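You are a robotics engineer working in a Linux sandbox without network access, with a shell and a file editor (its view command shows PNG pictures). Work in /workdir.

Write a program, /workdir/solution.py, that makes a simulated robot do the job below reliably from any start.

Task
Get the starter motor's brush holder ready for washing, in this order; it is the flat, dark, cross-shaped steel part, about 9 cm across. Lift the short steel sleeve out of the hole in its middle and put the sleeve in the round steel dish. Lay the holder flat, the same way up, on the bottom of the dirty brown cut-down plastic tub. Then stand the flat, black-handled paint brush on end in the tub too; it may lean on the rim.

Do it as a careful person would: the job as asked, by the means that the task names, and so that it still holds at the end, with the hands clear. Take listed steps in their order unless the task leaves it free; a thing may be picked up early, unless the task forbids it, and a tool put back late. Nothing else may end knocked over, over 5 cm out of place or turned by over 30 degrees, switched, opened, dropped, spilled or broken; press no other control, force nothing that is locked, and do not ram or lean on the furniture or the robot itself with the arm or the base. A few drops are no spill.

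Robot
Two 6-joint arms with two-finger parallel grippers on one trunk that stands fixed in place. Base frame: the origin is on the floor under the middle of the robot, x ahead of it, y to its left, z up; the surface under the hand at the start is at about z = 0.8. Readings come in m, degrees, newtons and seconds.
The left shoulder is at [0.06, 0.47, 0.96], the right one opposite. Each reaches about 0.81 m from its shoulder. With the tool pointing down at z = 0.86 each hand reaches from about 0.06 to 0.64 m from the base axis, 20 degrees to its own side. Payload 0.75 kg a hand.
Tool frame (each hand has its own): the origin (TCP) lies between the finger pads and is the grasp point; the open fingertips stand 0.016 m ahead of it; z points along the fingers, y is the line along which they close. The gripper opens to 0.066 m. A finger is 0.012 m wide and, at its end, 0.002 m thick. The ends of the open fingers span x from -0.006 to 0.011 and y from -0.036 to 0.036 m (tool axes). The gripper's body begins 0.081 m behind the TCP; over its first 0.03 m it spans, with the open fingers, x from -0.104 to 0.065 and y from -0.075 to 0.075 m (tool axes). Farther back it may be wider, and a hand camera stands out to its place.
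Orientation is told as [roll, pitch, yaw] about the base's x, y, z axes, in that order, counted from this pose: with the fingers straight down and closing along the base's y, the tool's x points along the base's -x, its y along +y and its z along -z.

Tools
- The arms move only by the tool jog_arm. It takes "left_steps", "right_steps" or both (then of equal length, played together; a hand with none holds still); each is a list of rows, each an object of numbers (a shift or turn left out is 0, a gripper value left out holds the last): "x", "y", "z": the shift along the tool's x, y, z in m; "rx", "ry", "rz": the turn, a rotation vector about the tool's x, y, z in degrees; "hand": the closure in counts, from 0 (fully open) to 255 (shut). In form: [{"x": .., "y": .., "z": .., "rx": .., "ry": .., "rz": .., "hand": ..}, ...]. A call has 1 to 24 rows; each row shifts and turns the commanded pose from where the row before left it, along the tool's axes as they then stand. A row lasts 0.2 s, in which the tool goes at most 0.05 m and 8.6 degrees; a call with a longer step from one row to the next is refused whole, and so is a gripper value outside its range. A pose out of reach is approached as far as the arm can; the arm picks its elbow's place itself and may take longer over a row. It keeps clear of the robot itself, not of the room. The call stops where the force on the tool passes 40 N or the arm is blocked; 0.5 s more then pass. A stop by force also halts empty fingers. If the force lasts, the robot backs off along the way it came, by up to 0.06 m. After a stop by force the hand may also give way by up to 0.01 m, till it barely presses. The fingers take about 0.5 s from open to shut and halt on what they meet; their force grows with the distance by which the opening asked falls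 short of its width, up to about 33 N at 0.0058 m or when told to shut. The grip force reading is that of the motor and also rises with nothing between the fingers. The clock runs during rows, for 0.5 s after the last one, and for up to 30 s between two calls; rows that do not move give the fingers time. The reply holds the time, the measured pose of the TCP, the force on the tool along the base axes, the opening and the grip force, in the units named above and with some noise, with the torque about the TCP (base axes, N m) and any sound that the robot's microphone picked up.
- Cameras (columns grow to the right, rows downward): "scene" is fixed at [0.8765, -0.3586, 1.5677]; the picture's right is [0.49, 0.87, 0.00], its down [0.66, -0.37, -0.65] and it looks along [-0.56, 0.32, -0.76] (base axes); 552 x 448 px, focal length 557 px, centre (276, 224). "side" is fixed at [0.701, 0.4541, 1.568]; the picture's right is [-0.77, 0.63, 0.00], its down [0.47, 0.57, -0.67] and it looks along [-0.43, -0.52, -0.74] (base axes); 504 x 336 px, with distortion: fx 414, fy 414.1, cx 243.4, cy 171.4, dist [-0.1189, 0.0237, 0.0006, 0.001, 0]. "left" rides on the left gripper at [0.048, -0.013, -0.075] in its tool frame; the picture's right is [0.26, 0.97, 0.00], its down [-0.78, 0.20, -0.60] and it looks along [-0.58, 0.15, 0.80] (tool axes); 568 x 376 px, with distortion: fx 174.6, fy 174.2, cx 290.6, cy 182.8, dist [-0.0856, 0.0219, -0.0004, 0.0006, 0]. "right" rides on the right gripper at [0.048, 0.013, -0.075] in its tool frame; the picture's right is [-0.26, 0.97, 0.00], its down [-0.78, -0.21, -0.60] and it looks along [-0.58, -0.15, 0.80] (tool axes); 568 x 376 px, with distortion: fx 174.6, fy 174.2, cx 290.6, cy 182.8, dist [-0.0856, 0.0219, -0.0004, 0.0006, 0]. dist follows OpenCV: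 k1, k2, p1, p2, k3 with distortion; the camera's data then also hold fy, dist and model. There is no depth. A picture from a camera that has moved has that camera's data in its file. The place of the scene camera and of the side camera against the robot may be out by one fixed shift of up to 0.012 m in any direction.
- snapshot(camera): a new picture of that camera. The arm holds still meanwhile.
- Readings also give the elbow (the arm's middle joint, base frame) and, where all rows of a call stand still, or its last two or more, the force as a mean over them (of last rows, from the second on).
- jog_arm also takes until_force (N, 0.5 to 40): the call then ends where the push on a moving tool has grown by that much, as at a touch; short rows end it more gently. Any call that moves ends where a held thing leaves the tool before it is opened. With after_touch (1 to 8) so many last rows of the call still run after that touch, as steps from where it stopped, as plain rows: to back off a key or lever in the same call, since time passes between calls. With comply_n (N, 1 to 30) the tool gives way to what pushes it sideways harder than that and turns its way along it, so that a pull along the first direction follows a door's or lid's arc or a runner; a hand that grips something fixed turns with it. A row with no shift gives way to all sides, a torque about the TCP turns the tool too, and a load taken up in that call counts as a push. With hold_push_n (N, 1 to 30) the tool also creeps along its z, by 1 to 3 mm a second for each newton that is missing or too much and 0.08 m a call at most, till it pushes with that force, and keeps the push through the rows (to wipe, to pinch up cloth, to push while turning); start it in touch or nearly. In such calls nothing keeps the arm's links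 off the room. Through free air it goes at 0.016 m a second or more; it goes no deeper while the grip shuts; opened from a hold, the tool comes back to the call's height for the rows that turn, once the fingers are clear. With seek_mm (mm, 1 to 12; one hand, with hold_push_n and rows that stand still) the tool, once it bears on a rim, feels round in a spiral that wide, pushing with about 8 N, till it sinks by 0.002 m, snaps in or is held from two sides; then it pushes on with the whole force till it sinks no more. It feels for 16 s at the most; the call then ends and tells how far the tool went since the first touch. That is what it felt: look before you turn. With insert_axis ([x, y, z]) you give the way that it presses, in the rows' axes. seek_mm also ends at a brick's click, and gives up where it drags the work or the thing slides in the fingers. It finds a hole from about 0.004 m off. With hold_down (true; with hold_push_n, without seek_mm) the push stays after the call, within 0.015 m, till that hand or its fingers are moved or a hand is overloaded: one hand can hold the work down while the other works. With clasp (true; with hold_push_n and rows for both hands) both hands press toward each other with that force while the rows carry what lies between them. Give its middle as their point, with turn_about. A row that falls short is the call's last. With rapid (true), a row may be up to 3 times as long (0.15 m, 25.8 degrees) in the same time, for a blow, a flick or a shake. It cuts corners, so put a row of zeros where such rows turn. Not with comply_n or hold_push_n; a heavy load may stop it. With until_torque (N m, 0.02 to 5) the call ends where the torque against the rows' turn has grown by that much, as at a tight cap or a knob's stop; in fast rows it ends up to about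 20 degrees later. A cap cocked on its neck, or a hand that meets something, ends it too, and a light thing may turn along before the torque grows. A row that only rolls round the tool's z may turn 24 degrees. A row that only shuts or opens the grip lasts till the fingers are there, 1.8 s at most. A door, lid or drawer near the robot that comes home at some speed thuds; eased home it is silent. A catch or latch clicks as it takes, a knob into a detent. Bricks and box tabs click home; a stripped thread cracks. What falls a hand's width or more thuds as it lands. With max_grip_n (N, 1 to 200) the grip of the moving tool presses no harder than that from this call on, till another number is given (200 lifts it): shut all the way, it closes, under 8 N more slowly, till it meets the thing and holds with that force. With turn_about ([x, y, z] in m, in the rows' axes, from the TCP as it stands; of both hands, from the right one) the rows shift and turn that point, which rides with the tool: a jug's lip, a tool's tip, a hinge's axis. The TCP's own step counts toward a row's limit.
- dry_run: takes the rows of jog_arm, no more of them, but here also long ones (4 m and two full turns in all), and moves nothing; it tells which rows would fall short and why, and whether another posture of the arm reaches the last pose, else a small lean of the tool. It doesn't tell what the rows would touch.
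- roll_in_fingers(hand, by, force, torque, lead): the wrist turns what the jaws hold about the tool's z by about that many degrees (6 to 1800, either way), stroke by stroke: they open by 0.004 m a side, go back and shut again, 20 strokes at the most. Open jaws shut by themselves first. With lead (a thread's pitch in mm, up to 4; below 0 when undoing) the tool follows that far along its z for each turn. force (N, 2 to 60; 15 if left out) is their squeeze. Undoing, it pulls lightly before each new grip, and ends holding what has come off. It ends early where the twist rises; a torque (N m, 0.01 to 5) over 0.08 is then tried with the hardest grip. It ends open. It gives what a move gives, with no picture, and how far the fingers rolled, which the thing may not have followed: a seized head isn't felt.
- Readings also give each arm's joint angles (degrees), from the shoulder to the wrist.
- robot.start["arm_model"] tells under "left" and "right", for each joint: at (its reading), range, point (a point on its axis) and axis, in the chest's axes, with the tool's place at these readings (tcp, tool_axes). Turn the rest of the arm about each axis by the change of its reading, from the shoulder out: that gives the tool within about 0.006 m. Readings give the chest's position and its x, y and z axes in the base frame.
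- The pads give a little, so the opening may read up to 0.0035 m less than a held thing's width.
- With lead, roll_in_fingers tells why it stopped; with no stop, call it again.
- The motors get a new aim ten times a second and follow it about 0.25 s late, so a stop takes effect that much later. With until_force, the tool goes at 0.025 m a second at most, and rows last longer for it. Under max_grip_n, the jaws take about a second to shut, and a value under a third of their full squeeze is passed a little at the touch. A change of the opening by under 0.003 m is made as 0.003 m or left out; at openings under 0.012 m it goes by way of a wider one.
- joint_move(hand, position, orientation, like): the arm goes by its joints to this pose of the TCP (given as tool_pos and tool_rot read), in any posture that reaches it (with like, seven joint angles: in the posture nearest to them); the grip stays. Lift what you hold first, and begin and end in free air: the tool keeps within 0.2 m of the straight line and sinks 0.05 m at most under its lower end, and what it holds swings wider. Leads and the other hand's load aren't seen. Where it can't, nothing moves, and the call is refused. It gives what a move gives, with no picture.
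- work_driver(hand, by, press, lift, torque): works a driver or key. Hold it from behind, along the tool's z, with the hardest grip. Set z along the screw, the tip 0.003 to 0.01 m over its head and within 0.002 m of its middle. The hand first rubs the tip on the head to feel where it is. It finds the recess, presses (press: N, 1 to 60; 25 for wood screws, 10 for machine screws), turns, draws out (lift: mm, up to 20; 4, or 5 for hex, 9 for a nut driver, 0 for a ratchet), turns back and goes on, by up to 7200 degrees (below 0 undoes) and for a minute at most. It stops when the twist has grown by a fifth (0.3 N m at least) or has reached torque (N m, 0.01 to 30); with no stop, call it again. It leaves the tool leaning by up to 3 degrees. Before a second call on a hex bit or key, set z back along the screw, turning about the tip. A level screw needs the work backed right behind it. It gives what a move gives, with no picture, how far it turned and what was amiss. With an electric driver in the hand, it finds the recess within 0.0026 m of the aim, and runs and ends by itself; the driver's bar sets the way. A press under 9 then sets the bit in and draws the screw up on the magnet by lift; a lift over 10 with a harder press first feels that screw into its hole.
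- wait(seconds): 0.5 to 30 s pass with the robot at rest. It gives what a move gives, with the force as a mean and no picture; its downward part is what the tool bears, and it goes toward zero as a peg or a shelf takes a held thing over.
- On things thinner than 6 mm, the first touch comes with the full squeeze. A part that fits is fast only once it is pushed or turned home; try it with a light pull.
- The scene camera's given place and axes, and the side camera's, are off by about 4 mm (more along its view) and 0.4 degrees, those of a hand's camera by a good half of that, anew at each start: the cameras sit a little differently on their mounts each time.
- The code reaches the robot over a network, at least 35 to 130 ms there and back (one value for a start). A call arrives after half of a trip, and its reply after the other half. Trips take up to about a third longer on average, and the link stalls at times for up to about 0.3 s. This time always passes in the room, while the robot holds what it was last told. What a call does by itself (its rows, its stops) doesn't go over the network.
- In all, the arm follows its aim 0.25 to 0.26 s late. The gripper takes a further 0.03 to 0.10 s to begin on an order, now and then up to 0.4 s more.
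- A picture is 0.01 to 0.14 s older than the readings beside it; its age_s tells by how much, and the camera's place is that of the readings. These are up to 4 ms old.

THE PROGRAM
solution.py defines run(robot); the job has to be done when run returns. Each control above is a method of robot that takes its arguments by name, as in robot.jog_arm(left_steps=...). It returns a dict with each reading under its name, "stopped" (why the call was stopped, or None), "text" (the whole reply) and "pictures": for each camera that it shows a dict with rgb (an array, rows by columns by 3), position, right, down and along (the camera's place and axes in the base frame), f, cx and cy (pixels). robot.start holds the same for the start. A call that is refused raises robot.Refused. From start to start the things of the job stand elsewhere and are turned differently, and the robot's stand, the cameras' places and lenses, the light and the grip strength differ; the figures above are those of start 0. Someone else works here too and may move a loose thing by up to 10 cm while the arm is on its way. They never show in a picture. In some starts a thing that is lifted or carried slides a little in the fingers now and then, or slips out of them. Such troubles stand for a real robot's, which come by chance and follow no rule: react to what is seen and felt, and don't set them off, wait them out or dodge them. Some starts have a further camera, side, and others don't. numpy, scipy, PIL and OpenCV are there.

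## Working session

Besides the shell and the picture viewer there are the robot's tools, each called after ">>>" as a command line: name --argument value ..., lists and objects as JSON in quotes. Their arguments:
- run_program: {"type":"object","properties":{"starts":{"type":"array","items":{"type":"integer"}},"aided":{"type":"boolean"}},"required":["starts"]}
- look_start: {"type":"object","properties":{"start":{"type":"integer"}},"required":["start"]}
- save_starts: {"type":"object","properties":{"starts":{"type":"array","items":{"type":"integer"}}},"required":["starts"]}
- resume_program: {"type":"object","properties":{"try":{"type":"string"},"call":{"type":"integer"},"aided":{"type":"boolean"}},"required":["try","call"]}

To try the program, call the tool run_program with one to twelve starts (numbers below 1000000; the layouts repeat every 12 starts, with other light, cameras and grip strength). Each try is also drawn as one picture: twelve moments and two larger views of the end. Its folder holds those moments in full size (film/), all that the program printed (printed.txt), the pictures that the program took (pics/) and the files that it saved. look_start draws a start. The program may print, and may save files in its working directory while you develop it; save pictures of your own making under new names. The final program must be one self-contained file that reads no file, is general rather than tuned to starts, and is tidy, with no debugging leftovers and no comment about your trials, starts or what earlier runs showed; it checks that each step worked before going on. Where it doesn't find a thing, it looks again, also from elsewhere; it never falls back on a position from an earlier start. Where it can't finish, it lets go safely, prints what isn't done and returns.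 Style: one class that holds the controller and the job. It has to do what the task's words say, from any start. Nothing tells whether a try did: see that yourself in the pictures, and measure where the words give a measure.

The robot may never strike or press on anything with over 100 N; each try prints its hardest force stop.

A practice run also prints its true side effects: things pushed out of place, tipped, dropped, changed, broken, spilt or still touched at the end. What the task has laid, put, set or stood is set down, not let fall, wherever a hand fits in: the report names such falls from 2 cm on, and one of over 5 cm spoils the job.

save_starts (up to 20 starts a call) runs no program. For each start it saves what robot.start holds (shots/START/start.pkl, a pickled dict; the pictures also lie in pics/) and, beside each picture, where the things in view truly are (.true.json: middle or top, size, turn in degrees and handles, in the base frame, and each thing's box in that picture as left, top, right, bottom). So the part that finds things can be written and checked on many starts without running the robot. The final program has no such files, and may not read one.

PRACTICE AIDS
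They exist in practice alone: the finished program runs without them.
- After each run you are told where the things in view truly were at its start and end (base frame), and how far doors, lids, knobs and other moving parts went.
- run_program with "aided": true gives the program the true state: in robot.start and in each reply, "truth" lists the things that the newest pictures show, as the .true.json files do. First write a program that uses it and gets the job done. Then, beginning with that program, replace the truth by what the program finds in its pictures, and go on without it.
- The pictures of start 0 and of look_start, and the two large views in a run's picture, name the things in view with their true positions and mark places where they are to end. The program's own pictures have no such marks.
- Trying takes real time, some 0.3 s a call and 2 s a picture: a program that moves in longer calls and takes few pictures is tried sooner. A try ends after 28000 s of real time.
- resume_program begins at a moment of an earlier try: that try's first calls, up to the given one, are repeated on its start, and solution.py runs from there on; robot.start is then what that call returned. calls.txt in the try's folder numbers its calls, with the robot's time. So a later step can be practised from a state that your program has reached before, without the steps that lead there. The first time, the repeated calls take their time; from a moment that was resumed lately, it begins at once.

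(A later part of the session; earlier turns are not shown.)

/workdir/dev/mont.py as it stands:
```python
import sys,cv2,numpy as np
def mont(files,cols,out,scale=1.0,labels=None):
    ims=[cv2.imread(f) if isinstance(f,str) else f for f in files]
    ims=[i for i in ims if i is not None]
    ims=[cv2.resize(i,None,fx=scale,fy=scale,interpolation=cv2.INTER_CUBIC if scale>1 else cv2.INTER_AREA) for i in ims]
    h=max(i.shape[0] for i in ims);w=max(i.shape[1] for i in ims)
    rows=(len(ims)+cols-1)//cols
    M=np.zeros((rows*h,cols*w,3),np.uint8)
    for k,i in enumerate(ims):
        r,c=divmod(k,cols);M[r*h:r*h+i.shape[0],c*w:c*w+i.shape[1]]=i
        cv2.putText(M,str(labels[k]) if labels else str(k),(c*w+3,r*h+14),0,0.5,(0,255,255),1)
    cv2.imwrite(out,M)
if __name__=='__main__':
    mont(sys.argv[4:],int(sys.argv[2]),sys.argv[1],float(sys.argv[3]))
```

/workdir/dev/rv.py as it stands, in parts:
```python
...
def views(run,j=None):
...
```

```bash
cd /workdir && cat src/60_job.py; cat dev/build.sh dev/dbg.py dev/rv.py
```

```text
    # ---------------------------------------------------------------- handling

    def pick(self, step):
        """Close in on a thing, looking again at each stage, then grip it and lift it."""
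        arm, side, grasp = self.choose(step)
        name = step.name
        self.places[name] = level(self.places[name]) @ turn("z", side)
        self.bring(arm, self.places[name] @ grasp.stages[0], opening=grasp.opening)
        self.track(arm, name, grasp.shape)
        for stage, pace in zip(grasp.stages[1:], (0.012, 0.006)):
            self.straight(arm, self.places[name] @ stage, pace)
            self.track(arm, name, grasp.shape)
        self.straight(arm, self.places[name] @ grasp.pose, 0.003, touching=True)
        self.fingers(arm, 0, max_grip_n=15)
        if abs(self.width(arm) - grasp.width) > 0.003:
            self.fingers(arm, min(self.width(arm) + 0.008, grasp.opening))
            raise Setback(f"the fingers missed the {name}")
        self.load = SimpleNamespace(name=name, arm=arm, grasp=grasp, pose=np.linalg.inv(grasp.pose))
        self.straight(arm, self.places[name] @ shift(z=0.03) @ grasp.pose, 0.004, touching=True)
        self.check_load()
        self.rise(arm)

    def check_load(self):
        if self.width(self.load.arm) < self.load.grasp.width - 0.004:
            name, self.load = self.load.name, None
            self.places.pop(name, None)
            raise Setback(f"the {name} slipped out of the fingers")

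    def carry(self, pose, pace=None, **options):
        """Take the held thing to a pose: by a swing, or straight at a given pace."""
        arm, goal = self.load.arm, pose @ np.linalg.inv(self.load.pose)
        if pace:
            self.straight(arm, goal, pace, **options)
        else:
            self.bring(arm, goal)
        self.check_load()

    def release(self, pose, opening):
        load, self.load = self.load, None
        self.places[load.name] = pose
        self.fingers(load.arm, opening)

    def set_aside(self):
        """Set the held thing down on a free part of the bench, where either hand can take it."""
        arm, grasp = self.load.arm, self.load.grasp
        spot = self.free_spots(self.load.name)[0]
        spot = min((spot @ turn("z", yaw) for yaw in range(0, 360, 15)),
                   key=lambda pose: self.strain(arm, [pose @ shift(z=z) @ grasp.pose for z in (0, 0.05)]))
        self.carry(spot @ shift(z=0.05))
        self.carry(spot @ shift(z=-0.002), 0.004, touching=True)
        self.release(spot, grasp.opening)
        self.rise(arm)

    # ---------------------------------------------------------------- the sleeve

    def sleeve_grasps(self):
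        """Across the sleeve, with the fingers in two of the holder's open channels."""
        return [SimpleNamespace(pose=shift(z=0.008) @ pointing(tilt, roll), sides=range(0, 360, 90), shape="holder",
                                stages=[shift(z=z) @ pointing(tilt, roll) for z in (0.09, 0.04, 0.024)],
                                opening=0.046, width=0.0297, bother=((tilt - 20) / 25) ** 2 + roll / 600)
                for tilt in (10, 20, 28, 36) for roll in (0, 180)]

    @staticmethod
    def sleeve_ways(grasp):
        return [(0, [turn("z", yaw) @ shift(z=z) for z in (0.063, 0.028, DISH.floor - 0.002)]) for yaw in range(0, 360, 20)]

    def place_sleeve(self, way):
        arm, grasp = self.load.arm, self.load.grasp
        self.carry(self.places["dish"] @ way[0])
        self.track(arm, "dish")
        dish = self.places["dish"]
        self.carry(dish @ way[1], 0.01)
        self.carry(dish @ way[2], 0.004, touching=True)
        self.release(dish @ way[2], grasp.opening)
        self.straight(arm, dish @ way[0] @ grasp.pose, 0.01)
        self.look(arm.name)

    # ---------------------------------------------------------------- the holder

    @staticmethod
    def holder_grasps():
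        """Across the channel that lies ahead of the hand, with the finger tips down on the plate."""
        return [SimpleNamespace(pose=shift(0.028, 0, 0.002) @ pointing(tilt, roll), sides=range(0, 360, 90), shape="holder",
                                stages=[shift(0.028 - back * (roll > 0), 0, z) @ pointing(tilt, roll)
                                        for back, z in ((0.04, 0.095), (0.03, 0.05), (0.005, 0.024))],
                                opening=0.034, width=0.0166, bother=((tilt - 27) / 20) ** 2, tilt=tilt, roll=roll)
                for tilt in (20, 26, 30) for roll in (0, 180)]

    @staticmethod
    def holder_ways(grasp):
        """Down through the tub's mouth with the fingers in its middle; the camera has to be on top."""
        if not grasp.roll or grasp.tilt < 25:
            return []
        stages = ((-0.03, 0.092), (-0.006, 0.075), (0, 0.035), (0.007, 0.014), (0.01, -0.002))
        return [(0, [turn("z", yaw) @ shift(x, 0, TUB.floor + z) for x, z in stages]) for yaw in range(-90, 91, 5)]

    def place_holder(self, way):
        arm, grasp = self.load.arm, self.load.grasp
        self.carry(self.places["tub"] @ way[0])
        self.track(arm, "tub")
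        tub = self.places["tub"]
        for pose, pace in zip(way[1:], (0.008, 0.008, 0.005, 0.003)):
            self.carry(tub @ pose, pace, touching=pace < 0.008)
        self.release(tub @ way[-1], 0.024)
        self.straight(arm, tub @ way[-1] @ shift(z=0.03) @ grasp.pose, 0.005, touching=True)
        self.straight(arm, tub @ way[1] @ shift(z=0.02) @ grasp.pose, 0.01)
        self.straight(arm, tub @ way[0] @ shift(z=0.01) @ grasp.pose, 0.01)
        self.track(arm, "holder")
        self.track(arm, "tub")

    # ---------------------------------------------------------------- the brush

    @staticmethod
    def brush_grasps():
        """Across the handle, close to the head."""
        return [SimpleNamespace(pose=shift(-0.04, 0, 0.006) @ pointing(tilt, roll), sides=[0], shape="brush",
                                stages=[shift(-0.04 + (ahead if roll else -ahead), 0, z) @ pointing(tilt, roll)
                                        for ahead, z in ((0.03, 0.13), (0.02, 0.06), (0, 0.026))],
                                opening=0.04, width=0.0132, bother=((tilt - 25) / 30) ** 2 + 0.3 * (not roll))
                for tilt in (5, 16, 28, 38) for roll in (0, 180)]

    def gap(self, azimuth):
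        """The room for the brush's foot between the holder and the tub's wall, in this direction."""
        holder = np.linalg.inv(level(self.places["tub"]) @ turn("z", azimuth)) @ level(self.places["holder"])
        corners = apply(holder, np.vstack([apply(turn("z", side), grid(HOLDER.outer, (-HOLDER.half, HOLDER.half), 0))
                                           for side in range(0, 360, 90)]))
        return FOOT_LIMIT - corners[np.abs(corners[:, 1]) < BRUSH.width / 2 + 0.008, 0].max()

    def brush_ways(self, grasp):
        """Bristles down into the gap beside the holder, which then keeps the foot from sliding."""
        stages = ((0.012, 0.092, 2), (0.036, 0.03, 2), (0.0385, 0, 2), (0.033, 0.001, 8))
        return [((max(0.022 - self.gap(azimuth), 0) / 0.006) ** 2,
                 [turn("z", azimuth) @ shift(out, 0, TUB.floor + z) @ turn("yzy", lean, face, 90)
                  @ shift(-BRUSH.length / 2, 0, -BRUSH.thickness / 2) for out, z, lean in stages])
                for azimuth in range(0, 360, 10) for face in (0, 180) if self.gap(azimuth) > 0.01]

    def place_brush(self, way):
        arm, grasp = self.load.arm, self.load.grasp
        other = self.arms["left" if arm.name == "right" else "right"]
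        tub = level(self.places["tub"])
        self.carry(tub @ way[0])
        outward = bearing(way[0][:2, 3])
        sights = [((skew / 50) ** 2 + ((elevation - 45) / 30) ** 2, outward + side + skew, elevation, 0.22)
                  for side in (-90, 90) for skew in (-40, -20, 0, 20, 40) for elevation in (35, 45, 55)]
        avoid = np.vstack([apply(tub @ pose @ grasp.pose, arm.points) for pose in way[:3:2]])
        self.swing(other, self.lookout(other, apply(tub, (0, 0, 0.1)), sights, avoid), opening=OPEN)
        self.watch(other, tub)
        self.carry(tub @ way[0], 0.01)
        self.carry(tub @ way[1], 0.008)
        self.watch(other, tub)
        self.carry(tub @ way[2] @ shift(-0.022), 0.004)
        self.watch(other, tub)
        self.carry(tub @ way[2] @ shift(0.004), 0.003, touching=True)
        self.watch(other, tub)
        self.carry(tub @ way[3], 0.002, touching=True)
        self.watch(other, tub)
        self.release(tub @ way[3], grasp.opening)
        self.look(other.name)
        self.straight(arm, self.hand(arm) @ shift(z=-0.08), 0.01)
        self.look(other.name)

    def watch(self, other, tub):
        self.look(other.name)

    # ---------------------------------------------------------------- the job

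    def attempt(self, step):
        """One try at a step, from whatever state the tries before it have left."""
        if self.load:
            self.check_load()
        for arm in self.arms.values():
            self.rise(arm)
        self.locate(step.goal)
        if not self.load:
            self.locate(step.name)
            self.pick(step)
        strain, way = self.best_way(self.load.arm, step, self.load.grasp)
        if strain > DETOUR:
            self.set_aside()
            raise Setback(f"the {step.name} has to be taken in another grasp")
        step.place(way)

    def work(self):
        start = self.robot.start["pictures"]
        for arm in self.arms.values():
            self.calibrate(arm, [start[arm.name]])
        self.survey([self.make_view(camera, start[camera]) for camera in self.fixed_cameras],
                    ("dish", "tub", "holder", "brush"))
        self.places["sleeve"] = self.places["holder"]
        steps = [SimpleNamespace(name="sleeve", goal="dish", grasps=self.sleeve_grasps, ways=self.sleeve_ways, place=self.place_sleeve),
                 SimpleNamespace(name="holder", goal="tub", grasps=self.holder_grasps, ways=self.holder_ways, place=self.place_holder),
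                 SimpleNamespace(name="brush", goal="tub", grasps=self.brush_grasps, ways=self.brush_ways, place=self.place_brush)]
        while steps:
            for _ in range(ATTEMPTS):
                try:
                    self.attempt(steps[0])
                    break
                except Setback as setback:
                    print(f"Trying again: {setback}.")
            else:
                break
            steps.pop(0)
        for arm in self.arms.values():
            self.rise(arm)
            self.park(arm)
        for step in steps:
            print(f"Not done: the {step.name} is not in the {step.goal}.")


def run(robot):
    WashJob(robot).work()
#!/bin/bash
# build.sh [dev [experiment file]]
cd /workdir; cat src/*.py > dev/core.py; if [ -n "$1" ]; then cat dev/core.py dev/dbg.py $2 > solution.py; else cp dev/core.py solution.py; fi


np.set_printoptions(precision=1,suppress=True,linewidth=200)
import time as _time,pickle as _pickle
NM={'holder':'brush holder','tub':'cut-down tub','dish':'steel parts dish','brush':'paint brush','sleeve':'keeper sleeve'}
def fmt(p): return f"{(p[:3,3]*1e3).round(1)} yaw {bearing(p[:2,0]):.1f} slope {slope(p):.1f}"
def log(*a):
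    with open('log.txt','a') as f: print(*a,file=f)
class Spy:
    def __init__(s,r): s.r=r;s.start=r.start;s.Refused=r.Refused;s.n=0;s.TR={};s.t=0;s.see(r.start)
    def see(s,rep):
        s.t=rep.get('time',s.t)
        for t in rep.get('truth',[]):
            k={v:k for k,v in NM.items()}.get(t['name'])
            if not k: continue
            o=s.TR.get(k)
            if o is None or np.abs(np.subtract(o['centre'],t['centre'])).max()>.0015 or abs(o['tilt']-t['tilt'])>1 or abs(wrap(o['yaw']-t['yaw']))>3:
                s.TR[k]=t;log(f"         TRUE {k} {t['centre']} yaw {t['yaw']} tilt {t['tilt']} z {t.get('foot_top_z')}")
    def __getattr__(s,n):
        def call(**k):
            rep=getattr(s.r,n)(**k);s.n+=1;s.see(rep);return rep
        return call
class Dev(WashJob):
    VIEWS=[]
    def rep(s,arm,goal,tag):
        h=s.hand(arm);r=s.reading
        log(f"{s.robot.n:3d} {tag:8s} {arm.name[0]} t{r['time']:.0f} at {(h[:3,3]*1e3).round(0)} err {(h[:3,3]-goal[:3,3])*1e3} {between(goal,h)[3:]} q {s.joints(arm).round(0)} F {r[arm.name+'_contact_force']} w {s.width(arm)} {r['stopped'] or ''}")
    def straight(s,arm,goal,*a,**k):
        try: super().straight(arm,goal,*a,**k)
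        finally: s.rep(arm,goal,'straight')
    def swing(s,arm,goal,*a,**k):
        try: super().swing(arm,goal,*a,**k)
        finally: s.rep(arm,goal,'swing')
    def fingers(s,arm,opening,*a,**k):
        h=s.hand(arm)
        try: super().fingers(arm,opening,*a,**k)
        finally: s.rep(arm,h,f'grip {opening:.3f}')
    def look(s,camera):
        v=super().look(camera);log(f"{s.robot.n:3d} look {camera}");v.call=s.robot.n;v.camera=camera
        s.VIEWS.append({k:x for k,x in vars(v).items() if k not in('image','free')}|dict(width=s.width(s.arms[camera]) if camera in SIDE else None,places=dict(s.places),load=s.load and (s.load.name,s.load.arm.name,s.load.pose),truth=dict(s.robot.TR)))
        _pickle.dump(s.VIEWS,open('views.pkl','wb'));return v
    def find(s,view,name,plane,reach,*a,**k):
        t=_time.time();F=super().find(view,name,plane,reach,*a,**k)
        log(f"      find {name} r{reach if not np.ndim(reach) else 'all'} "+(f"{F[0].score:.2f}/{F[0].share:.2f} {fmt(F[0].pose)} next {[round(f.quality,2) for f in F[1:] if apart(f.pose,F[0].pose)>.01][:2]}" if F else 'none')+f" {_time.time()-t:.1f}s");return F
    def choose(s,step):
        t=_time.time();arm,side,g=super().choose(step);b=level(s.places[step.name])@turn('z',side)
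        log(f"PLAN {step.name} {arm.name} side {side} tilt {180-slope(g.pose):.0f} x {g.pose[:3,0]} pick {s.strain(arm,[b@p for p in g.stages+[g.pose]]):.2f} place {s.best_way(arm,step,g)[0]:.2f} {_time.time()-t:.1f}s");return arm,side,g
    def attempt(s,step):
        log('ATTEMPT',step.name)
        try: super().attempt(step)
        except Setback as e: log('SETBACK',e);raise
    def calibrate(s,arm,p):
        sh=super().calibrate(arm,p);log('cal',arm.name,round(sh,2),between(arm.given_mount,arm.mount)*[1e3,1e3,1e3,1,1,1]);return sh
def run(robot):
    s=Dev(Spy(robot));s.work();s.look('scene')
"""load the views of a run"""
import sys,pickle,glob,json;sys.path.insert(0,'/workdir/dev')
from core import *
from mont import mont
np.set_printoptions(precision=1,suppress=True,linewidth=200)
def job(s=0): return WashJob(SimpleNamespace(start=pickle.load(open(f'/workdir/shots/{s}/start.pkl','rb'))))
def views(run,j=None):
    j=j or job();V=pickle.load(open(f'/workdir/runs/{run}/views.pkl','rb'))
    F=[f for f in sorted(glob.glob(f'/workdir/runs/{run}/pics/*.png')) if not f.split('/')[-1].startswith('000')]
    out=[]
    for d,f in zip(V,F):
        assert f.endswith(d['camera']+'.png'),(f,d['camera'])
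        v=SimpleNamespace(**d);v.file=f;v.bgr=cv2.imread(f);rgb=v.bgr[...,::-1].astype(np.float32);v.image=np.sqrt(rgb+4)
        v.free=np.ones(rgb.shape[:2],np.uint8)
        if v.hand is not None:
            for s in (-1, 1):
                corners = j.finger_corners(v.width, s)
                for near, far in zip(corners, corners[1:]):
                    points = np.linspace(near, far, 6).reshape(-1, 3)
                    pixels, ahead = j.project(v, apply(v.hand, points))
                    if ahead.sum() > 2: cv2.fillConvexPoly(v.free, cv2.convexHull(pixels[ahead].round().astype(np.int32)), 0)
            v.free[-len(rgb) // 4:] = 0
        v.free[[0, -1]] = v.free[:, [0, -1]] = 0
        v.free = cv2.erode(v.free, np.ones((5, 5), np.uint8));out.append(v)
    return out
def draw(j,v,items,zoom=3,pad=30,gamma=.7):
    """items: (pose, edges)"""
    im=(255*(v.bgr/255.)**gamma).astype(np.uint8);im=cv2.resize(im,None,fx=zoom,fy=zoom,interpolation=cv2.INTER_CUBIC);U=[]
    for k,(p,e) in enumerate(items):
        u,a=j.project(v,apply(p,e[:,:3]));u=u[a];U.append(u)
        for x in u: cv2.circle(im,tuple(np.round(x*zoom+(zoom-1)/2).astype(int)),1,[(0,255,0),(0,0,255),(255,255,0)][k%3],-1)
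    U=np.vstack(U);lo=np.maximum(U.min(0)-pad,0).astype(int)*zoom;hi=(U.max(0)+pad).astype(int)*zoom
    return im[lo[1]:hi[1],lo[0]:hi[0]]
if __name__=='__main__':
    ims=[];L=[]
    for a in sys.argv[3:]:
        run,calls=a.split(':')
        V=views(run)
        for c in calls.split(','):
            for v in V:
                if v.call==int(c): ims.append(v.bgr);L.append(f'{run} {c}')
    mont(ims,int(sys.argv[1]),'/tmp/m.png',float(sys.argv[2]),L)
```

```bash
cd /workdir && ls runs runs/009 runs/010 runs/009/* | head -120; cat dev/e8.py dev/t_stand.py dev/mont.py dev/zm.py
```

```text
runs:
002_start0
003_start0
004_start0
005_start8
006_start0
006_start2
006_start5
006_start8
007_start0
007_start5
008_start2
008_start8
009_start0
009_start4
009_start6
010_start1
010_start4
010_start6
010_start8
class Exp(Dev):
    def watch(s,other,tub):
        s.look(other.name);arm=s.load.arm;T=s.robot.TR
        b=T['brush'];ti,ya=np.radians([b['tilt'],b['yaw']]);u=np.array([np.cos(ti)*np.cos(ya),np.cos(ti)*np.sin(ya),-np.sin(ti)])
        old=np.linalg.inv(tub)@s.hand(arm)@s.load.pose
        tt=shift(*T['tub']['centre'][:2],TABLE);M=np.eye(4);y=(tub@old)[:3,1];y=y-u*(y@u);y/=np.linalg.norm(y)
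        M[:3,:3]=tub[:3,:3].T@np.c_[u,y,np.cross(u,y)];M[:3,3]=tub[:3,:3].T@(np.array(b['centre'])-tt[:3,3]);M=M@shift(z=-.0065)
        foot=apply(M,(.0985,0,.0065))
        log('   WATCH foot r %.1f z %.1f az %.0f lean %.1f'%(1e3*np.hypot(*foot[:2]),1e3*foot[2],bearing(foot),90-b['tilt']),'foot err',1e3*(foot-apply(old,(.0985,0,.0065))),between(old,M)[3:])
        s.load.pose=np.linalg.inv(s.hand(arm))@tub@M
    def place_brush(s,way):
        a=bearing(way[0][:2,3]);log('GAP',a,s.gap(a),'face',way[0][:3,2]);super().place_brush(way)
def run(robot):
    s=Exp(Spy(robot));s.work();s.look('scene')
import sys;sys.path.insert(0,'/workdir/dev')
from rv import *
j=job()
def upright_edges(view,pose):
    eye=apply(np.linalg.inv(pose),view.pose[:3,3])-[0,0,.0065];near,face=np.sign(eye[1]),np.sign(eye[2])
    outline=[((-0.092,0.0075),(-0.05,0.0066),.0046,12),((-0.022,0.008),(0.001,0.0185),.0046,8),((0.005,0.020),(0.013,0.020),.0046,3),((0.019,0.021),(0.052,0.021),.0056,10),((0.058,0.02),(0.075,0.021),.0056,4)]
    E=[line((a[0],s*near*a[1],.0065-s*face*h),(b[0],s*near*b[1],.0065-s*face*h),n) for a,b,h,n in outline for s in(-1,1)]
    for x,w,h,n in((-.0985,.004,.004,2),(.0155,.021,.006,8),(.0535,.021,.006,6)):
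        k=np.abs(eye[2])/np.hypot(*eye[1:])
        if k>.3: E.append(line((x,-w*.8,.0065+face*h),(x,w*.8,.0065+face*h),n))
        if k<.9: E.append(line((x,near*w,.0065-.5*h),(x,near*w,.0065+.5*h),3))
    return np.vstack(E)
def sight(view,edges,pose,reach,twists):
    centre=apply(pose,edges[:,:3].mean(0));eye=view.pose[:3,3]
    z=(eye-centre)/np.linalg.norm(eye-centre);x=np.cross(pose[:3,0],z);x/=np.linalg.norm(x)
    plane=shift(*centre);plane[:3,:3]=np.c_[x,np.cross(z,x),z];d=np.linalg.norm(eye-centre)
    e=placed(np.linalg.inv(plane)@pose,edges);f=lambda p:p[:,:2]*d/(d-p[:,2:3])
    a=f(e[:,:3]);b=f(e[:,:3]+1e-4*e[:,3:6])-a;b/=np.linalg.norm(b,axis=1,keepdims=True)
    flat=np.c_[a,0*a[:,0],b,0*a[:,0],e[:,6]]
    return [(sc,p@np.linalg.inv(plane)@pose) for sc,p in j.search(view,flat,plane,(-reach,reach,-reach,reach),twists,.0012,3)]
ims=[]
for run in sys.argv[1:]:
    V=[v for v in views(run,j) if v.load and v.load[0]=='brush' and v.camera=='left'][:3]
    for v in V:
        T=v.truth;b=T['brush'];tub=j.find(v,'tub',level(v.places['tub']),.04,[0],.0012,(-.006,0,.006))[0]
        az=[float(l.split()[1]) for l in open(f'runs/{run}/log.txt') if l.startswith('GAP')][0]
        Tt=shift(*T['tub']['centre'][:2],TABLE);c=np.array(b['centre'])-Tt[:3,3]
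        M=shift(*c)@turn('z',az)@turn('yzy',b['tilt']-90,0,90)@shift(0,0,-.0065)
        rng=np.random.default_rng(v.call);o=[]
        for k in range(4):
            G=tub.pose@M@shift(-.04)@nudge(np.r_[rng.normal(0,.006,3),rng.normal(0,2.5,3)])@shift(.04)
            E=upright_edges(v,G);F=[(sc,*j.refine(v,E,p,[.01,.01,.01,4,4,4],rest=G)) for sc,p in sight(v,E,G,.025,range(-10,11,2))]
            sc,p,sh=max(F,key=lambda f:f[0]+f[2]);R=np.linalg.inv(M)@np.linalg.inv(tub.pose)@p
            o.append(f"{sc:.2f}/{sh:.2f} foot {(apply(R,(.0985,0,.0065))-[.0985,0,.0065])*1e3} {between(np.eye(4),R)[3:]}")
        eye=apply(np.linalg.inv(tub.pose@M),v.pose[:3,3])
        print(run,v.call,f'tub {tub.score:.2f}/{tub.share:.2f} sl {slope(tub.pose):.1f} obl {np.degrees(np.arctan(eye[2]/abs(eye[1]))):.0f}');print('    '+'\n    '.join(o))
        ims.append(draw(j,v,[(p,E),(tub.pose,j.shapes['tub'][::2])],3,12,.6))
mont(ims,6,'/tmp/m.png')
import sys,cv2,numpy as np
def mont(files,cols,out,scale=1.0,labels=None):
    ims=[cv2.imread(f) if isinstance(f,str) else f for f in files]
    ims=[i for i in ims if i is not None]
    ims=[cv2.resize(i,None,fx=scale,fy=scale,interpolation=cv2.INTER_CUBIC if scale>1 else cv2.INTER_AREA) for i in ims]
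    h=max(i.shape[0] for i in ims);w=max(i.shape[1] for i in ims)
    rows=(len(ims)+cols-1)//cols
    M=np.zeros((rows*h,cols*w,3),np.uint8)
    for k,i in enumerate(ims):
        r,c=divmod(k,cols);M[r*h:r*h+i.shape[0],c*w:c*w+i.shape[1]]=i
        cv2.putText(M,str(labels[k]) if labels else str(k),(c*w+3,r*h+14),0,0.5,(0,255,255),1)
    cv2.imwrite(out,M)
if __name__=='__main__':
    mont(sys.argv[4:],int(sys.argv[2]),sys.argv[1],float(sys.argv[3]))
import sys,cv2,numpy as np
sys.path.insert(0,'dev');from mont import mont
# zm.py out cols scale x0 y0 x1 y1 files
out,cols,sc=sys.argv[1],int(sys.argv[2]),float(sys.argv[3]);x0,y0,x1,y1=map(int,sys.argv[4:8])
ims=[(255*(cv2.imread(f)[y0:y1,x0:x1]/255.)**0.7).astype(np.uint8) for f in sys.argv[8:]]
mont(ims,cols,out,sc,[f.split('/')[-1][:-4] for f in sys.argv[8:]])ls: cannot access 'runs/009': No such file or directory
ls: cannot access 'runs/010': No such file or directory
ls: cannot access 'runs/009/*': No such file or directory
```

View /workdir/start0/pics/000_scene.png

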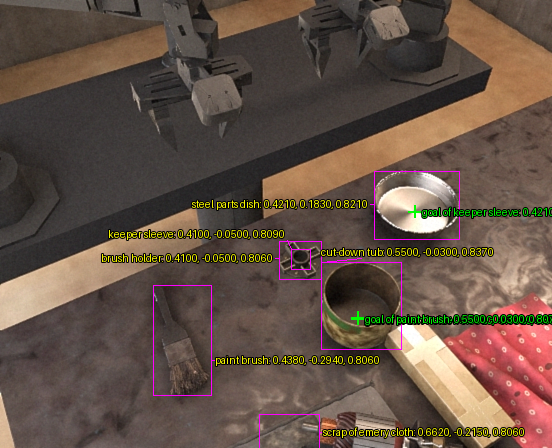

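```bash
cd /workdir && for r in 009_start0 009_start4 009_start6 010_start1 010_start4 010_start6 010_start8; do echo $r; grep -n "look\|GAP\|PLAN brush" runs/$r/log.txt | tr '\n' ';' | cut -c1-900; echo; done; cat runs/010_start1/log.txt | tail -60 | cut -c1-220
```

```text
009_start0
20:  3 look left;23:  5 look left;26:  7 look left;39: 13 look left;48: 18 look left;53: 22 look right;56: 24 look right;59: 26 look right;71: 33 look right;89: 41 look right;91: 42 look right;94:PLAN brush right side 0 tilt 22 x [0.9 0.  0.4] pick 0.00 place 0.04 0.2s;96: 45 look right;99: 47 look right;102: 49 look right;130: 62 look right;132: 64 look scene;

009_start4
20:  3 look left;23:  5 look left;26:  7 look left;36: 13 look left;45: 18 look left;49: 21 look left;52: 23 look left;55: 25 look left;67: 32 look left;82: 40 look left;84: 41 look left;88:PLAN brush right side 0 tilt 22 x [0.9 0.  0.4] pick 0.00 place 0.32 0.2s;91: 45 look right;94: 47 look right;97: 49 look right;121: 62 look right;123: 64 look scene;

009_start6
20:  3 look left;23:  5 look left;26:  7 look left;39: 13 look left;48: 18 look left;53: 22 look right;56: 24 look right;59: 26 look right;71: 32 look right;89: 40 look right;91: 41 look right;95:PLAN brush right side 0 tilt 11 x [-1.   0.  -0.2] pick 0.00 place 0.02 0.1s;97: 45 look right;100: 47 look right;103: 49 look right;127: 63 look right;129: 66 look scene;

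010_start1
20:  3 look left;23:  5 look left;26:  7 look left;37: 14 look left;45: 20 look left;50: 24 look right;53: 26 look right;56: 28 look right;68: 35 look right;86: 45 look right;88: 46 look right;91:PLAN brush right side 0 tilt 16 x [1.  0.  0.3] pick 0.07 place 0.00 0.9s;93: 49 look right;96: 51 look right;99: 53 look right;107:GAP -160.00000000000003 0.020289388194677724 face [-0.9 -0.3 -0. ];112: 62 look left;118: 65 look left;122: 67 look left;126: 69 look left;134:GAP -160.00000000000003 0.020289388194677724 face [-0.9 -0.3 -0. ];139: 75 look left;145:GAP -160.00000000000003 0.020289388194677724 face [-0.9 -0.3 -0. ];151:GAP -160.00000000000003 0.020289388194677724 face [-0.9 -0.3 -0. ];160: 82 look scene;161: 83 look side;164:PLAN brush right side 0 tilt 28 x [0.9 0.  0.5] pick 0.00 place 0.00 0.7s;166: 85 look right;169: 87 look right;172: 89 look right;180:GAP -120.00000000000001 0.

010_start4
20:  3 look left;23:  5 look left;26:  7 look left;36: 14 look left;45: 20 look left;49: 22 look left;52: 24 look left;55: 26 look left;66: 33 look left;80: 43 look left;82: 44 look left;85:PLAN brush right side 0 tilt 28 x [0.9 0.  0.5] pick 0.00 place 0.16 0.9s;88: 48 look right;91: 50 look right;94: 52 look right;102:GAP -170.0 0.019940918506507747 face [-1.  -0.2 -0. ];108: 61 look left;114: 64 look left;118: 66 look left;122: 68 look left;128: 70 look left;132: 73 look left;134: 75 look left;137: 78 look scene;

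010_start6
20:  3 look left;23:  5 look left;26:  7 look left;38: 14 look left;47: 20 look left;52: 24 look right;55: 26 look right;58: 28 look right;69: 35 look right;86: 45 look right;88: 46 look right;91:PLAN brush right side 0 tilt 16 x [-1.   0.  -0.3] pick 0.03 place 0.01 0.8s;93: 49 look right;96: 51 look right;99: 53 look right;107:GAP -110.0 0.021282953253796845 face [-0.3 -0.9 -0. ];111: 62 look left;117: 65 look left;121: 67 look left;125: 69 look left;133:GAP -110.0 0.021282953253796845 face [-0.3 -0.9 -0. ];140: 77 look left;150:GAP -110.0 0.021282953253796845 face [-0.3 -0.9 -0. ];160: 85 look scene;161: 86 look side;164:PLAN brush right side 0 tilt 16 x [1.  0.  0.3] pick 0.20 place 0.01 0.7s;166: 89 look right;169: 91 look right;172: 93 look right;180:GAP -110.0 0.021282953253796845 face [-0.3 -0.9 -0. ];186:103 look left;192:106 look left;196:108 look left;200:110 look left;208:GAP

010_start8
20:  3 look left;23:  5 look left;26:  7 look left;38: 14 look left;47: 20 look left;52: 24 look right;55: 26 look right;58: 28 look right;69: 35 look right;85: 45 look right;87: 46 look right;90:PLAN brush right side 0 tilt 16 x [1.  0.  0.3] pick 0.01 place 0.00 0.9s;92: 49 look right;95: 51 look right;98: 53 look right;107:GAP -110.0 0.023421759386363844 face [-0.3 -0.9 -0. ];111: 62 look left;117: 65 look left;121: 67 look left;126: 69 look left;132: 71 look left;137: 74 look left;139: 76 look left;143: 82 look scene;

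ATTEMPT brush
 80 straight r t164 at [ 399. -293.  850.] err [-2.4 -1.8 -0.4] [ 0.4 -1.4 -0.2] q [ 38.  55.  60. -22. 122. 154.] F [0.8, 0.5, -8.8] w 0.0 
 81 swing    r t170 at [ 279. -403. 1036.] err [-1.4 -3.5  6.4] [ 0.5 -1.1  0. ] q [ 18. -25. 116.  -1.  88.   2.] F [10.6, 5.2, 5.7] w 0.0 
 82 look scene
 83 look side
      find brush rall 0.65/0.78 [ 411.1 -386.4  799.6] yaw -29.1 slope 0.2 next [1.1, 0.89] 1.5s
      find brush rall 0.47/0.67 [669.3 -56.4 799.9] yaw 174.8 slope 0.1 next [1.04, 0.98] 1.5s
PLAN brush right side 0 tilt 28 x [0.9 0.  0.5] pick 0.00 place 0.00 0.7s
 84 swing    r t179 at [ 400. -381.  931.] err [-2.   0.4  0.7] [-0.1  0.  -0.3] q [  29.   -7.  126.  -32.   50. -104.] F [-2.4, 0.5, 5.2] w 0.04 
 85 look right
      find brush r0.03 0.68/0.95 [ 395.5 -398.   785.9] yaw -30.5 slope 4.9 next [] 0.2s
 86 straight r t182 at [ 383. -391.  850.] err [-0.2 -0.6  2.4] [ 0.1  0.1 -0.1] q [ 27.   1. 134. -34.  37. -97.] F [1.4, 2.2, 5.9] w 0.04 
 87 look right
      find brush r0.03 0.73/0.85 [ 399.4 -402.1  788.3] yaw -30.9 slope 4.0 next [] 0.2s
 88 straight r t184 at [ 367. -383.  818.] err [0.2 0.1 1.2] [0.4 0.1 0. ] q [ 30.   5. 139. -43.  31. -83.] F [2.6, 0.9, 7.9] w 0.04 
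 89 look right
      find brush r0.03 0.68/0.86 [ 400.1 -404.9  790.3] yaw -31.6 slope 1.5 next [] 0.2s
 90 straight r t187 at [ 367. -384.  802.] err [0.9 0.5 5.4] [0.3 0.3 0. ] q [ 32.   8. 141. -57.  29. -66.] F [-6.8, -0.6, 21.7] w 0.0413 
 92 grip 0.000 r t191 at [ 367. -384.  803.] err [-0.3 -0.6  0.8] [-0.4  0.1 -0.2] q [ 32.   8. 141. -56.  30. -66.] F [0.5, 0.0, -0.7] w 0.0134 
         TRUE brush [0.408, -0.399, 0.835] yaw -29.0 tilt 0 z [0.828, 0.842]
 93 straight r t193 at [ 367. -386.  830.] err [ 1.1 -0.9  3.1] [-0.1  0.2  0.1] q [ 32.   2. 140. -48.  33. -76.] F [0.8, 0.4, -12.5] w 0.0134 
         TRUE brush [0.408, -0.4, 0.851] yaw -29.0 tilt 0 z [0.844, 0.859]
 94 straight r t195 at [ 367. -387.  846.] err [ 0.1 -0.8  2.8] [-0.   0.2  0.1] q [ 32.  -0. 139. -44.  36. -81.] F [1.2, -0.2, -11.6] w 0.0134 
GAP -120.00000000000001 0.02579935651643421 face [-0.5 -0.9 -0. ]
         TRUE brush [0.513, -0.101, 0.979] yaw -12.0 tilt 91 z [0.88, 1.078]
 95 swing    r t199 at [ 518. -104. 1029.] err [ 0.3 -0.3 -5.6] [ 0.1  0.9 -0.2] q [ 29.  15.  96.  71.  29. -84.] F [-11.3, -5.8, 1.0] w 0.0134 
         TRUE brush [0.515, -0.101, 0.98] yaw -9.0 tilt 91 z [0.88, 1.079]
 97 swing    l t207 at [443. -45. 986.] err [ 2.5 -3.  12.7] [-0.6  1.2 -0.1] q [  62.   28.   86.  -81.   29. -100.] F [-6.1, 10.3, 3.1] w 0.0656 
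 98 look left
   WATCH foot r 23.7 z 81.5 az -138 lean -1.0 foot err [-12.9  -3.3  -9.5] [ 0.  -1.7 -1.1]
         TRUE brush [0.519, -0.096, 0.991] yaw 13.0 tilt 93 z [0.892, 1.091]
 99 straight r t209 at [ 524. -102. 1042.] err [-2.4  1.1 -2.7] [-0.5  0.4  0.2] q [ 29.  15.  95.  74.  29. -87.] F [-0.9, 1.1, -6.9] w 0.0134 
         TRUE brush [0.507, -0.119, 0.93] yaw 13.0 tilt 93 z [0.831, 1.03]
100 straight r t212 at [ 513. -124.  981.] err [-0.8  0.1 -0.8] [-0.  -0.1 -0.1] q [  27.   16.  106.   96.   29. -113.] F [-0.2, 2.3, 4.8] w 0.0134 
101 look left
   WATCH foot r 45.6 z 31.6 az -129 lean -3.0 foot err [-10.3  -4.3  -1.5] [ 0.1 -4.1 -2.2]
         TRUE brush [0.508, -0.121, 0.924] yaw 23.0 tilt 96 z [0.824, 1.025]
102 straight r t213 at [ 512. -129.  976.] err [-0.   0.1 -0.3] [0.3 0.3 0.1] q [  26.   17.  109.  110.   32. -129.] F [0.5, 2.1, 6.5] w 0.0134 
103 look left
   WATCH foot r 51.5 z 26.0 az -129 lean -6.0 foot err [-12.3  -5.8   0.4] [ 0.2 -6.6 -3.5]
         TRUE holder [0.542, -0.075, 0.81] yaw -73.0 tilt 0 z [0.804, 0.817]
         TRUE brush [0.507, -0.119, 0.903] yaw 30.0 tilt 103 z [0.804, 1.003]
104 straight r t216 at [ 509. -133.  955.] err [ 0.8 -0.7  3.6] [ 0.1 -0.1 -0.1] q [  26.   20.  115.  130.   42. -153.] F [1.2, 2.1, 7.9] w 0.0134 
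105 look left
   WATCH foot r 62.4 z 7.0 az -134 lean -13.0 foot err [-25.  -11.5   3.4] [  0.8 -13.4  -6.5]
         TRUE holder [0.545, -0.071, 0.81] yaw -72.0 tilt 0 z [0.804, 0.817]
         TRUE brush [0.501, -0.124, 0.907] yaw 41.0 tilt 122 z [0.818, 0.995]
         TRUE tub [0.536, -0.081, 0.837] yaw -90.0 tilt 0 z [0.8, 0.874]
106 straight r t219 at [ 497. -152.  952.] err [ 0.7 -1.1  1.6] [0.3 0.2 1.5] q [  23.   29.  121.  145.   71. -174.] F [2.1, 2.3, 6.6] w 0.0134 
107 look left
   WATCH foot r 107.2 z 23.5 az -134 lean -32.0 foot err [-54.9 -49.8  16.7] [  2.8 -38.4  -8.1]
         TRUE brush [0.502, -0.124, 0.904] yaw 41.0 tilt 122 z [0.815, 0.993]
         TRUE brush [0.5, -0.12, 0.886] yaw 41.0 tilt 132 z [0.807, 0.964]
109 grip 0.040 r t223 at [ 498. -153.  950.] err [ 1.4 -0.4 -2.2] [0.5 0.6 0.1] q [  24.   29.  121.  145.   71. -174.] F [4.3, 0.5, -4.1] w 0.0403 
110 look left
111 straight r t226 at [ 453. -218.  944.] err [-0.9  1.2  1.7] [ 0.2 -0.   3.6] q [  15.   25.  135.  138.   80. -174.] F [9.1, 4.3, -11.4] w 0.0403 
112 look left
114 swing    l t233 at [ 282.  399. 1035.] err [ 1.7 -1.3  4.7] [ 1.4 -0.8  0.6] q [ 16. -24. 115.   1.  88.   1.] F [10.7, -5.0, 3.6] w 0.0656 
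116 swing    r t241 at [ 276. -402. 1033.] err [-3.7 -1.6  2.8] [-0.1 -0.   0. ] q [ 18. -24. 116.   0.  88.   2.] F [4.9, -0.7, -7.8] w 0.0403 
117 look scene
```

```bash
cd /workdir && python dev/rv.py 3 1.2 010_start1:62,65,67,98,101,103 010_start4:61,64,66 010_start8:62,65,67
```

```text
(no output)
```

View /tmp/m.png

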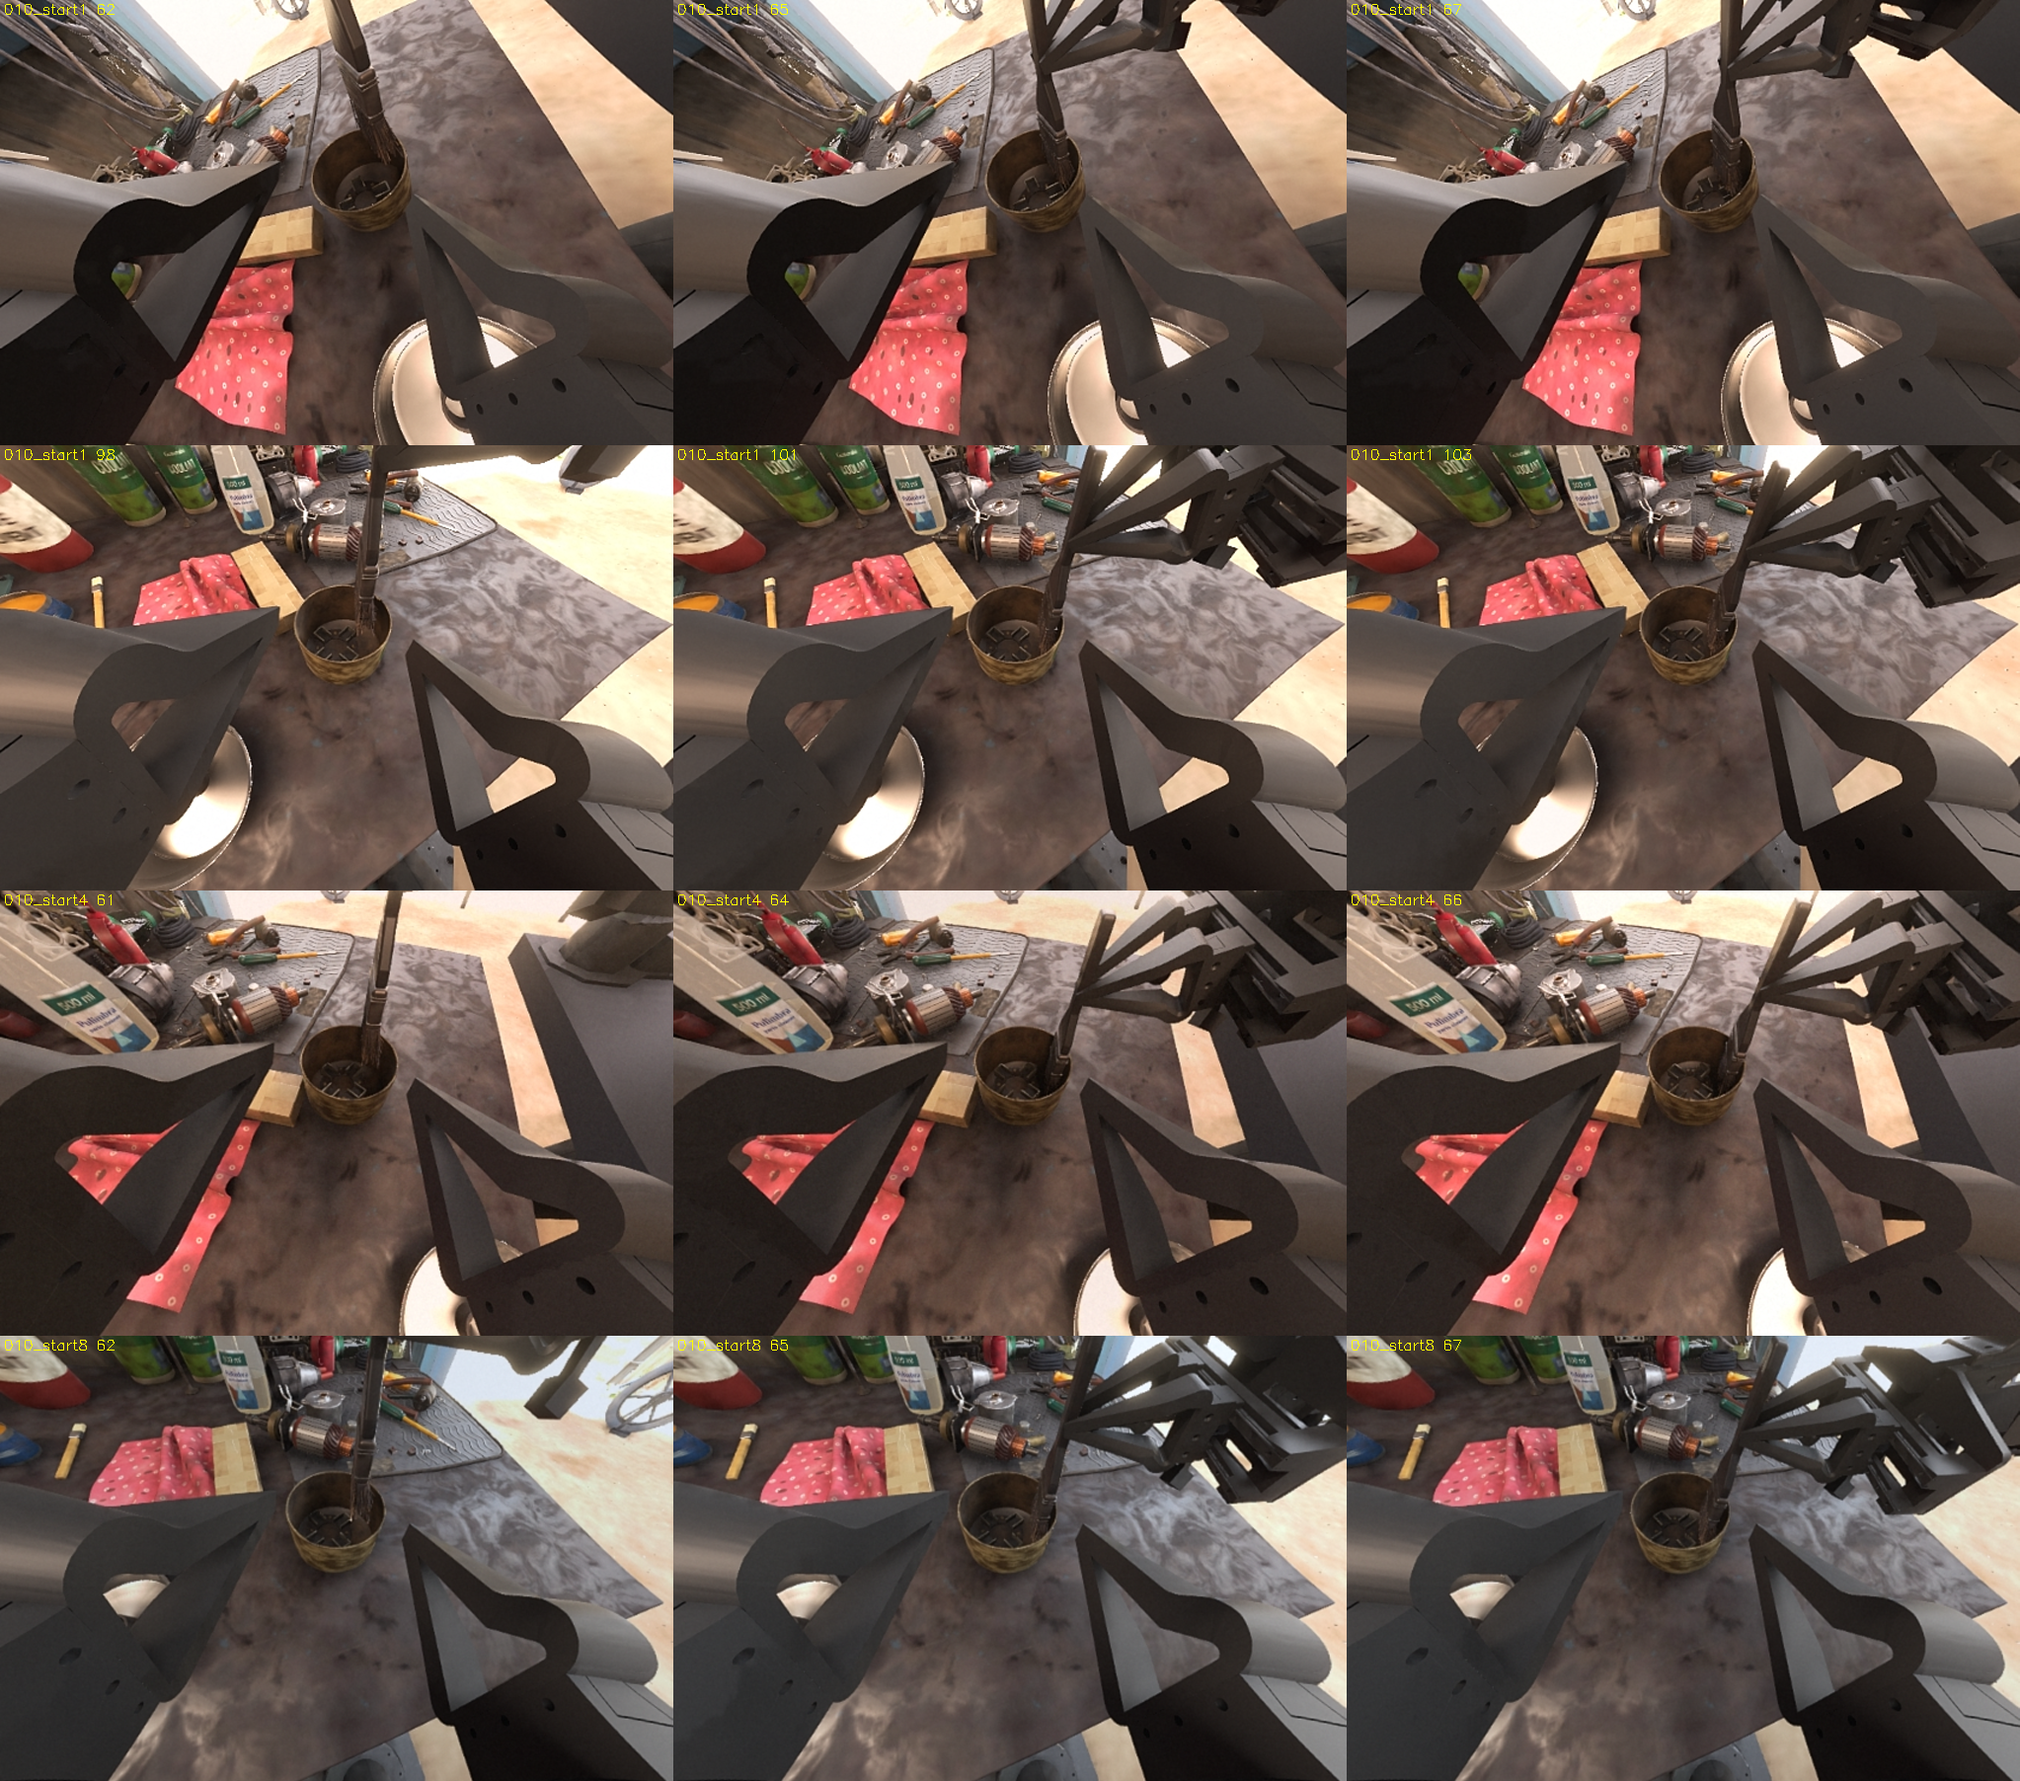

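```bash
cd /workdir && cat > /tmp/z.py <<'E'
import sys;sys.path.insert(0,'/workdir/dev')
from rv import *
ims=[];L=[]
for run,c,box in (('010_start1',62,(250,0,370,200)),('010_start1',65,(250,0,370,200)),('010_start4',64,(250,0,370,200)),('010_start8',65,(250,0,370,200))):
    for v in views(run):
        if v.call==c:
            ims.append((255*(v.bgr[box[1]:box[3],box[0]:box[2]]/255.)**.6).astype(np.uint8));L.append(f'{run} {c}')
mont(ims,4,'/tmp/m.png',4.2,L)
ims=[];L=[]
for run,c in (('010_start1',51),('010_start4',50),('009_start6',47),('009_start0',62),('009_start4',62),('009_start6',63)):
    for v in views(run):
        if v.call==c:
            ims.append((255*(v.bgr/255.)**.6).astype(np.uint8));L.append(f'{run} {c}')
mont(ims,3,'/tmp/m2.png',1.2,L)
E
python /tmp/z.py
```

```text
(no output)
```

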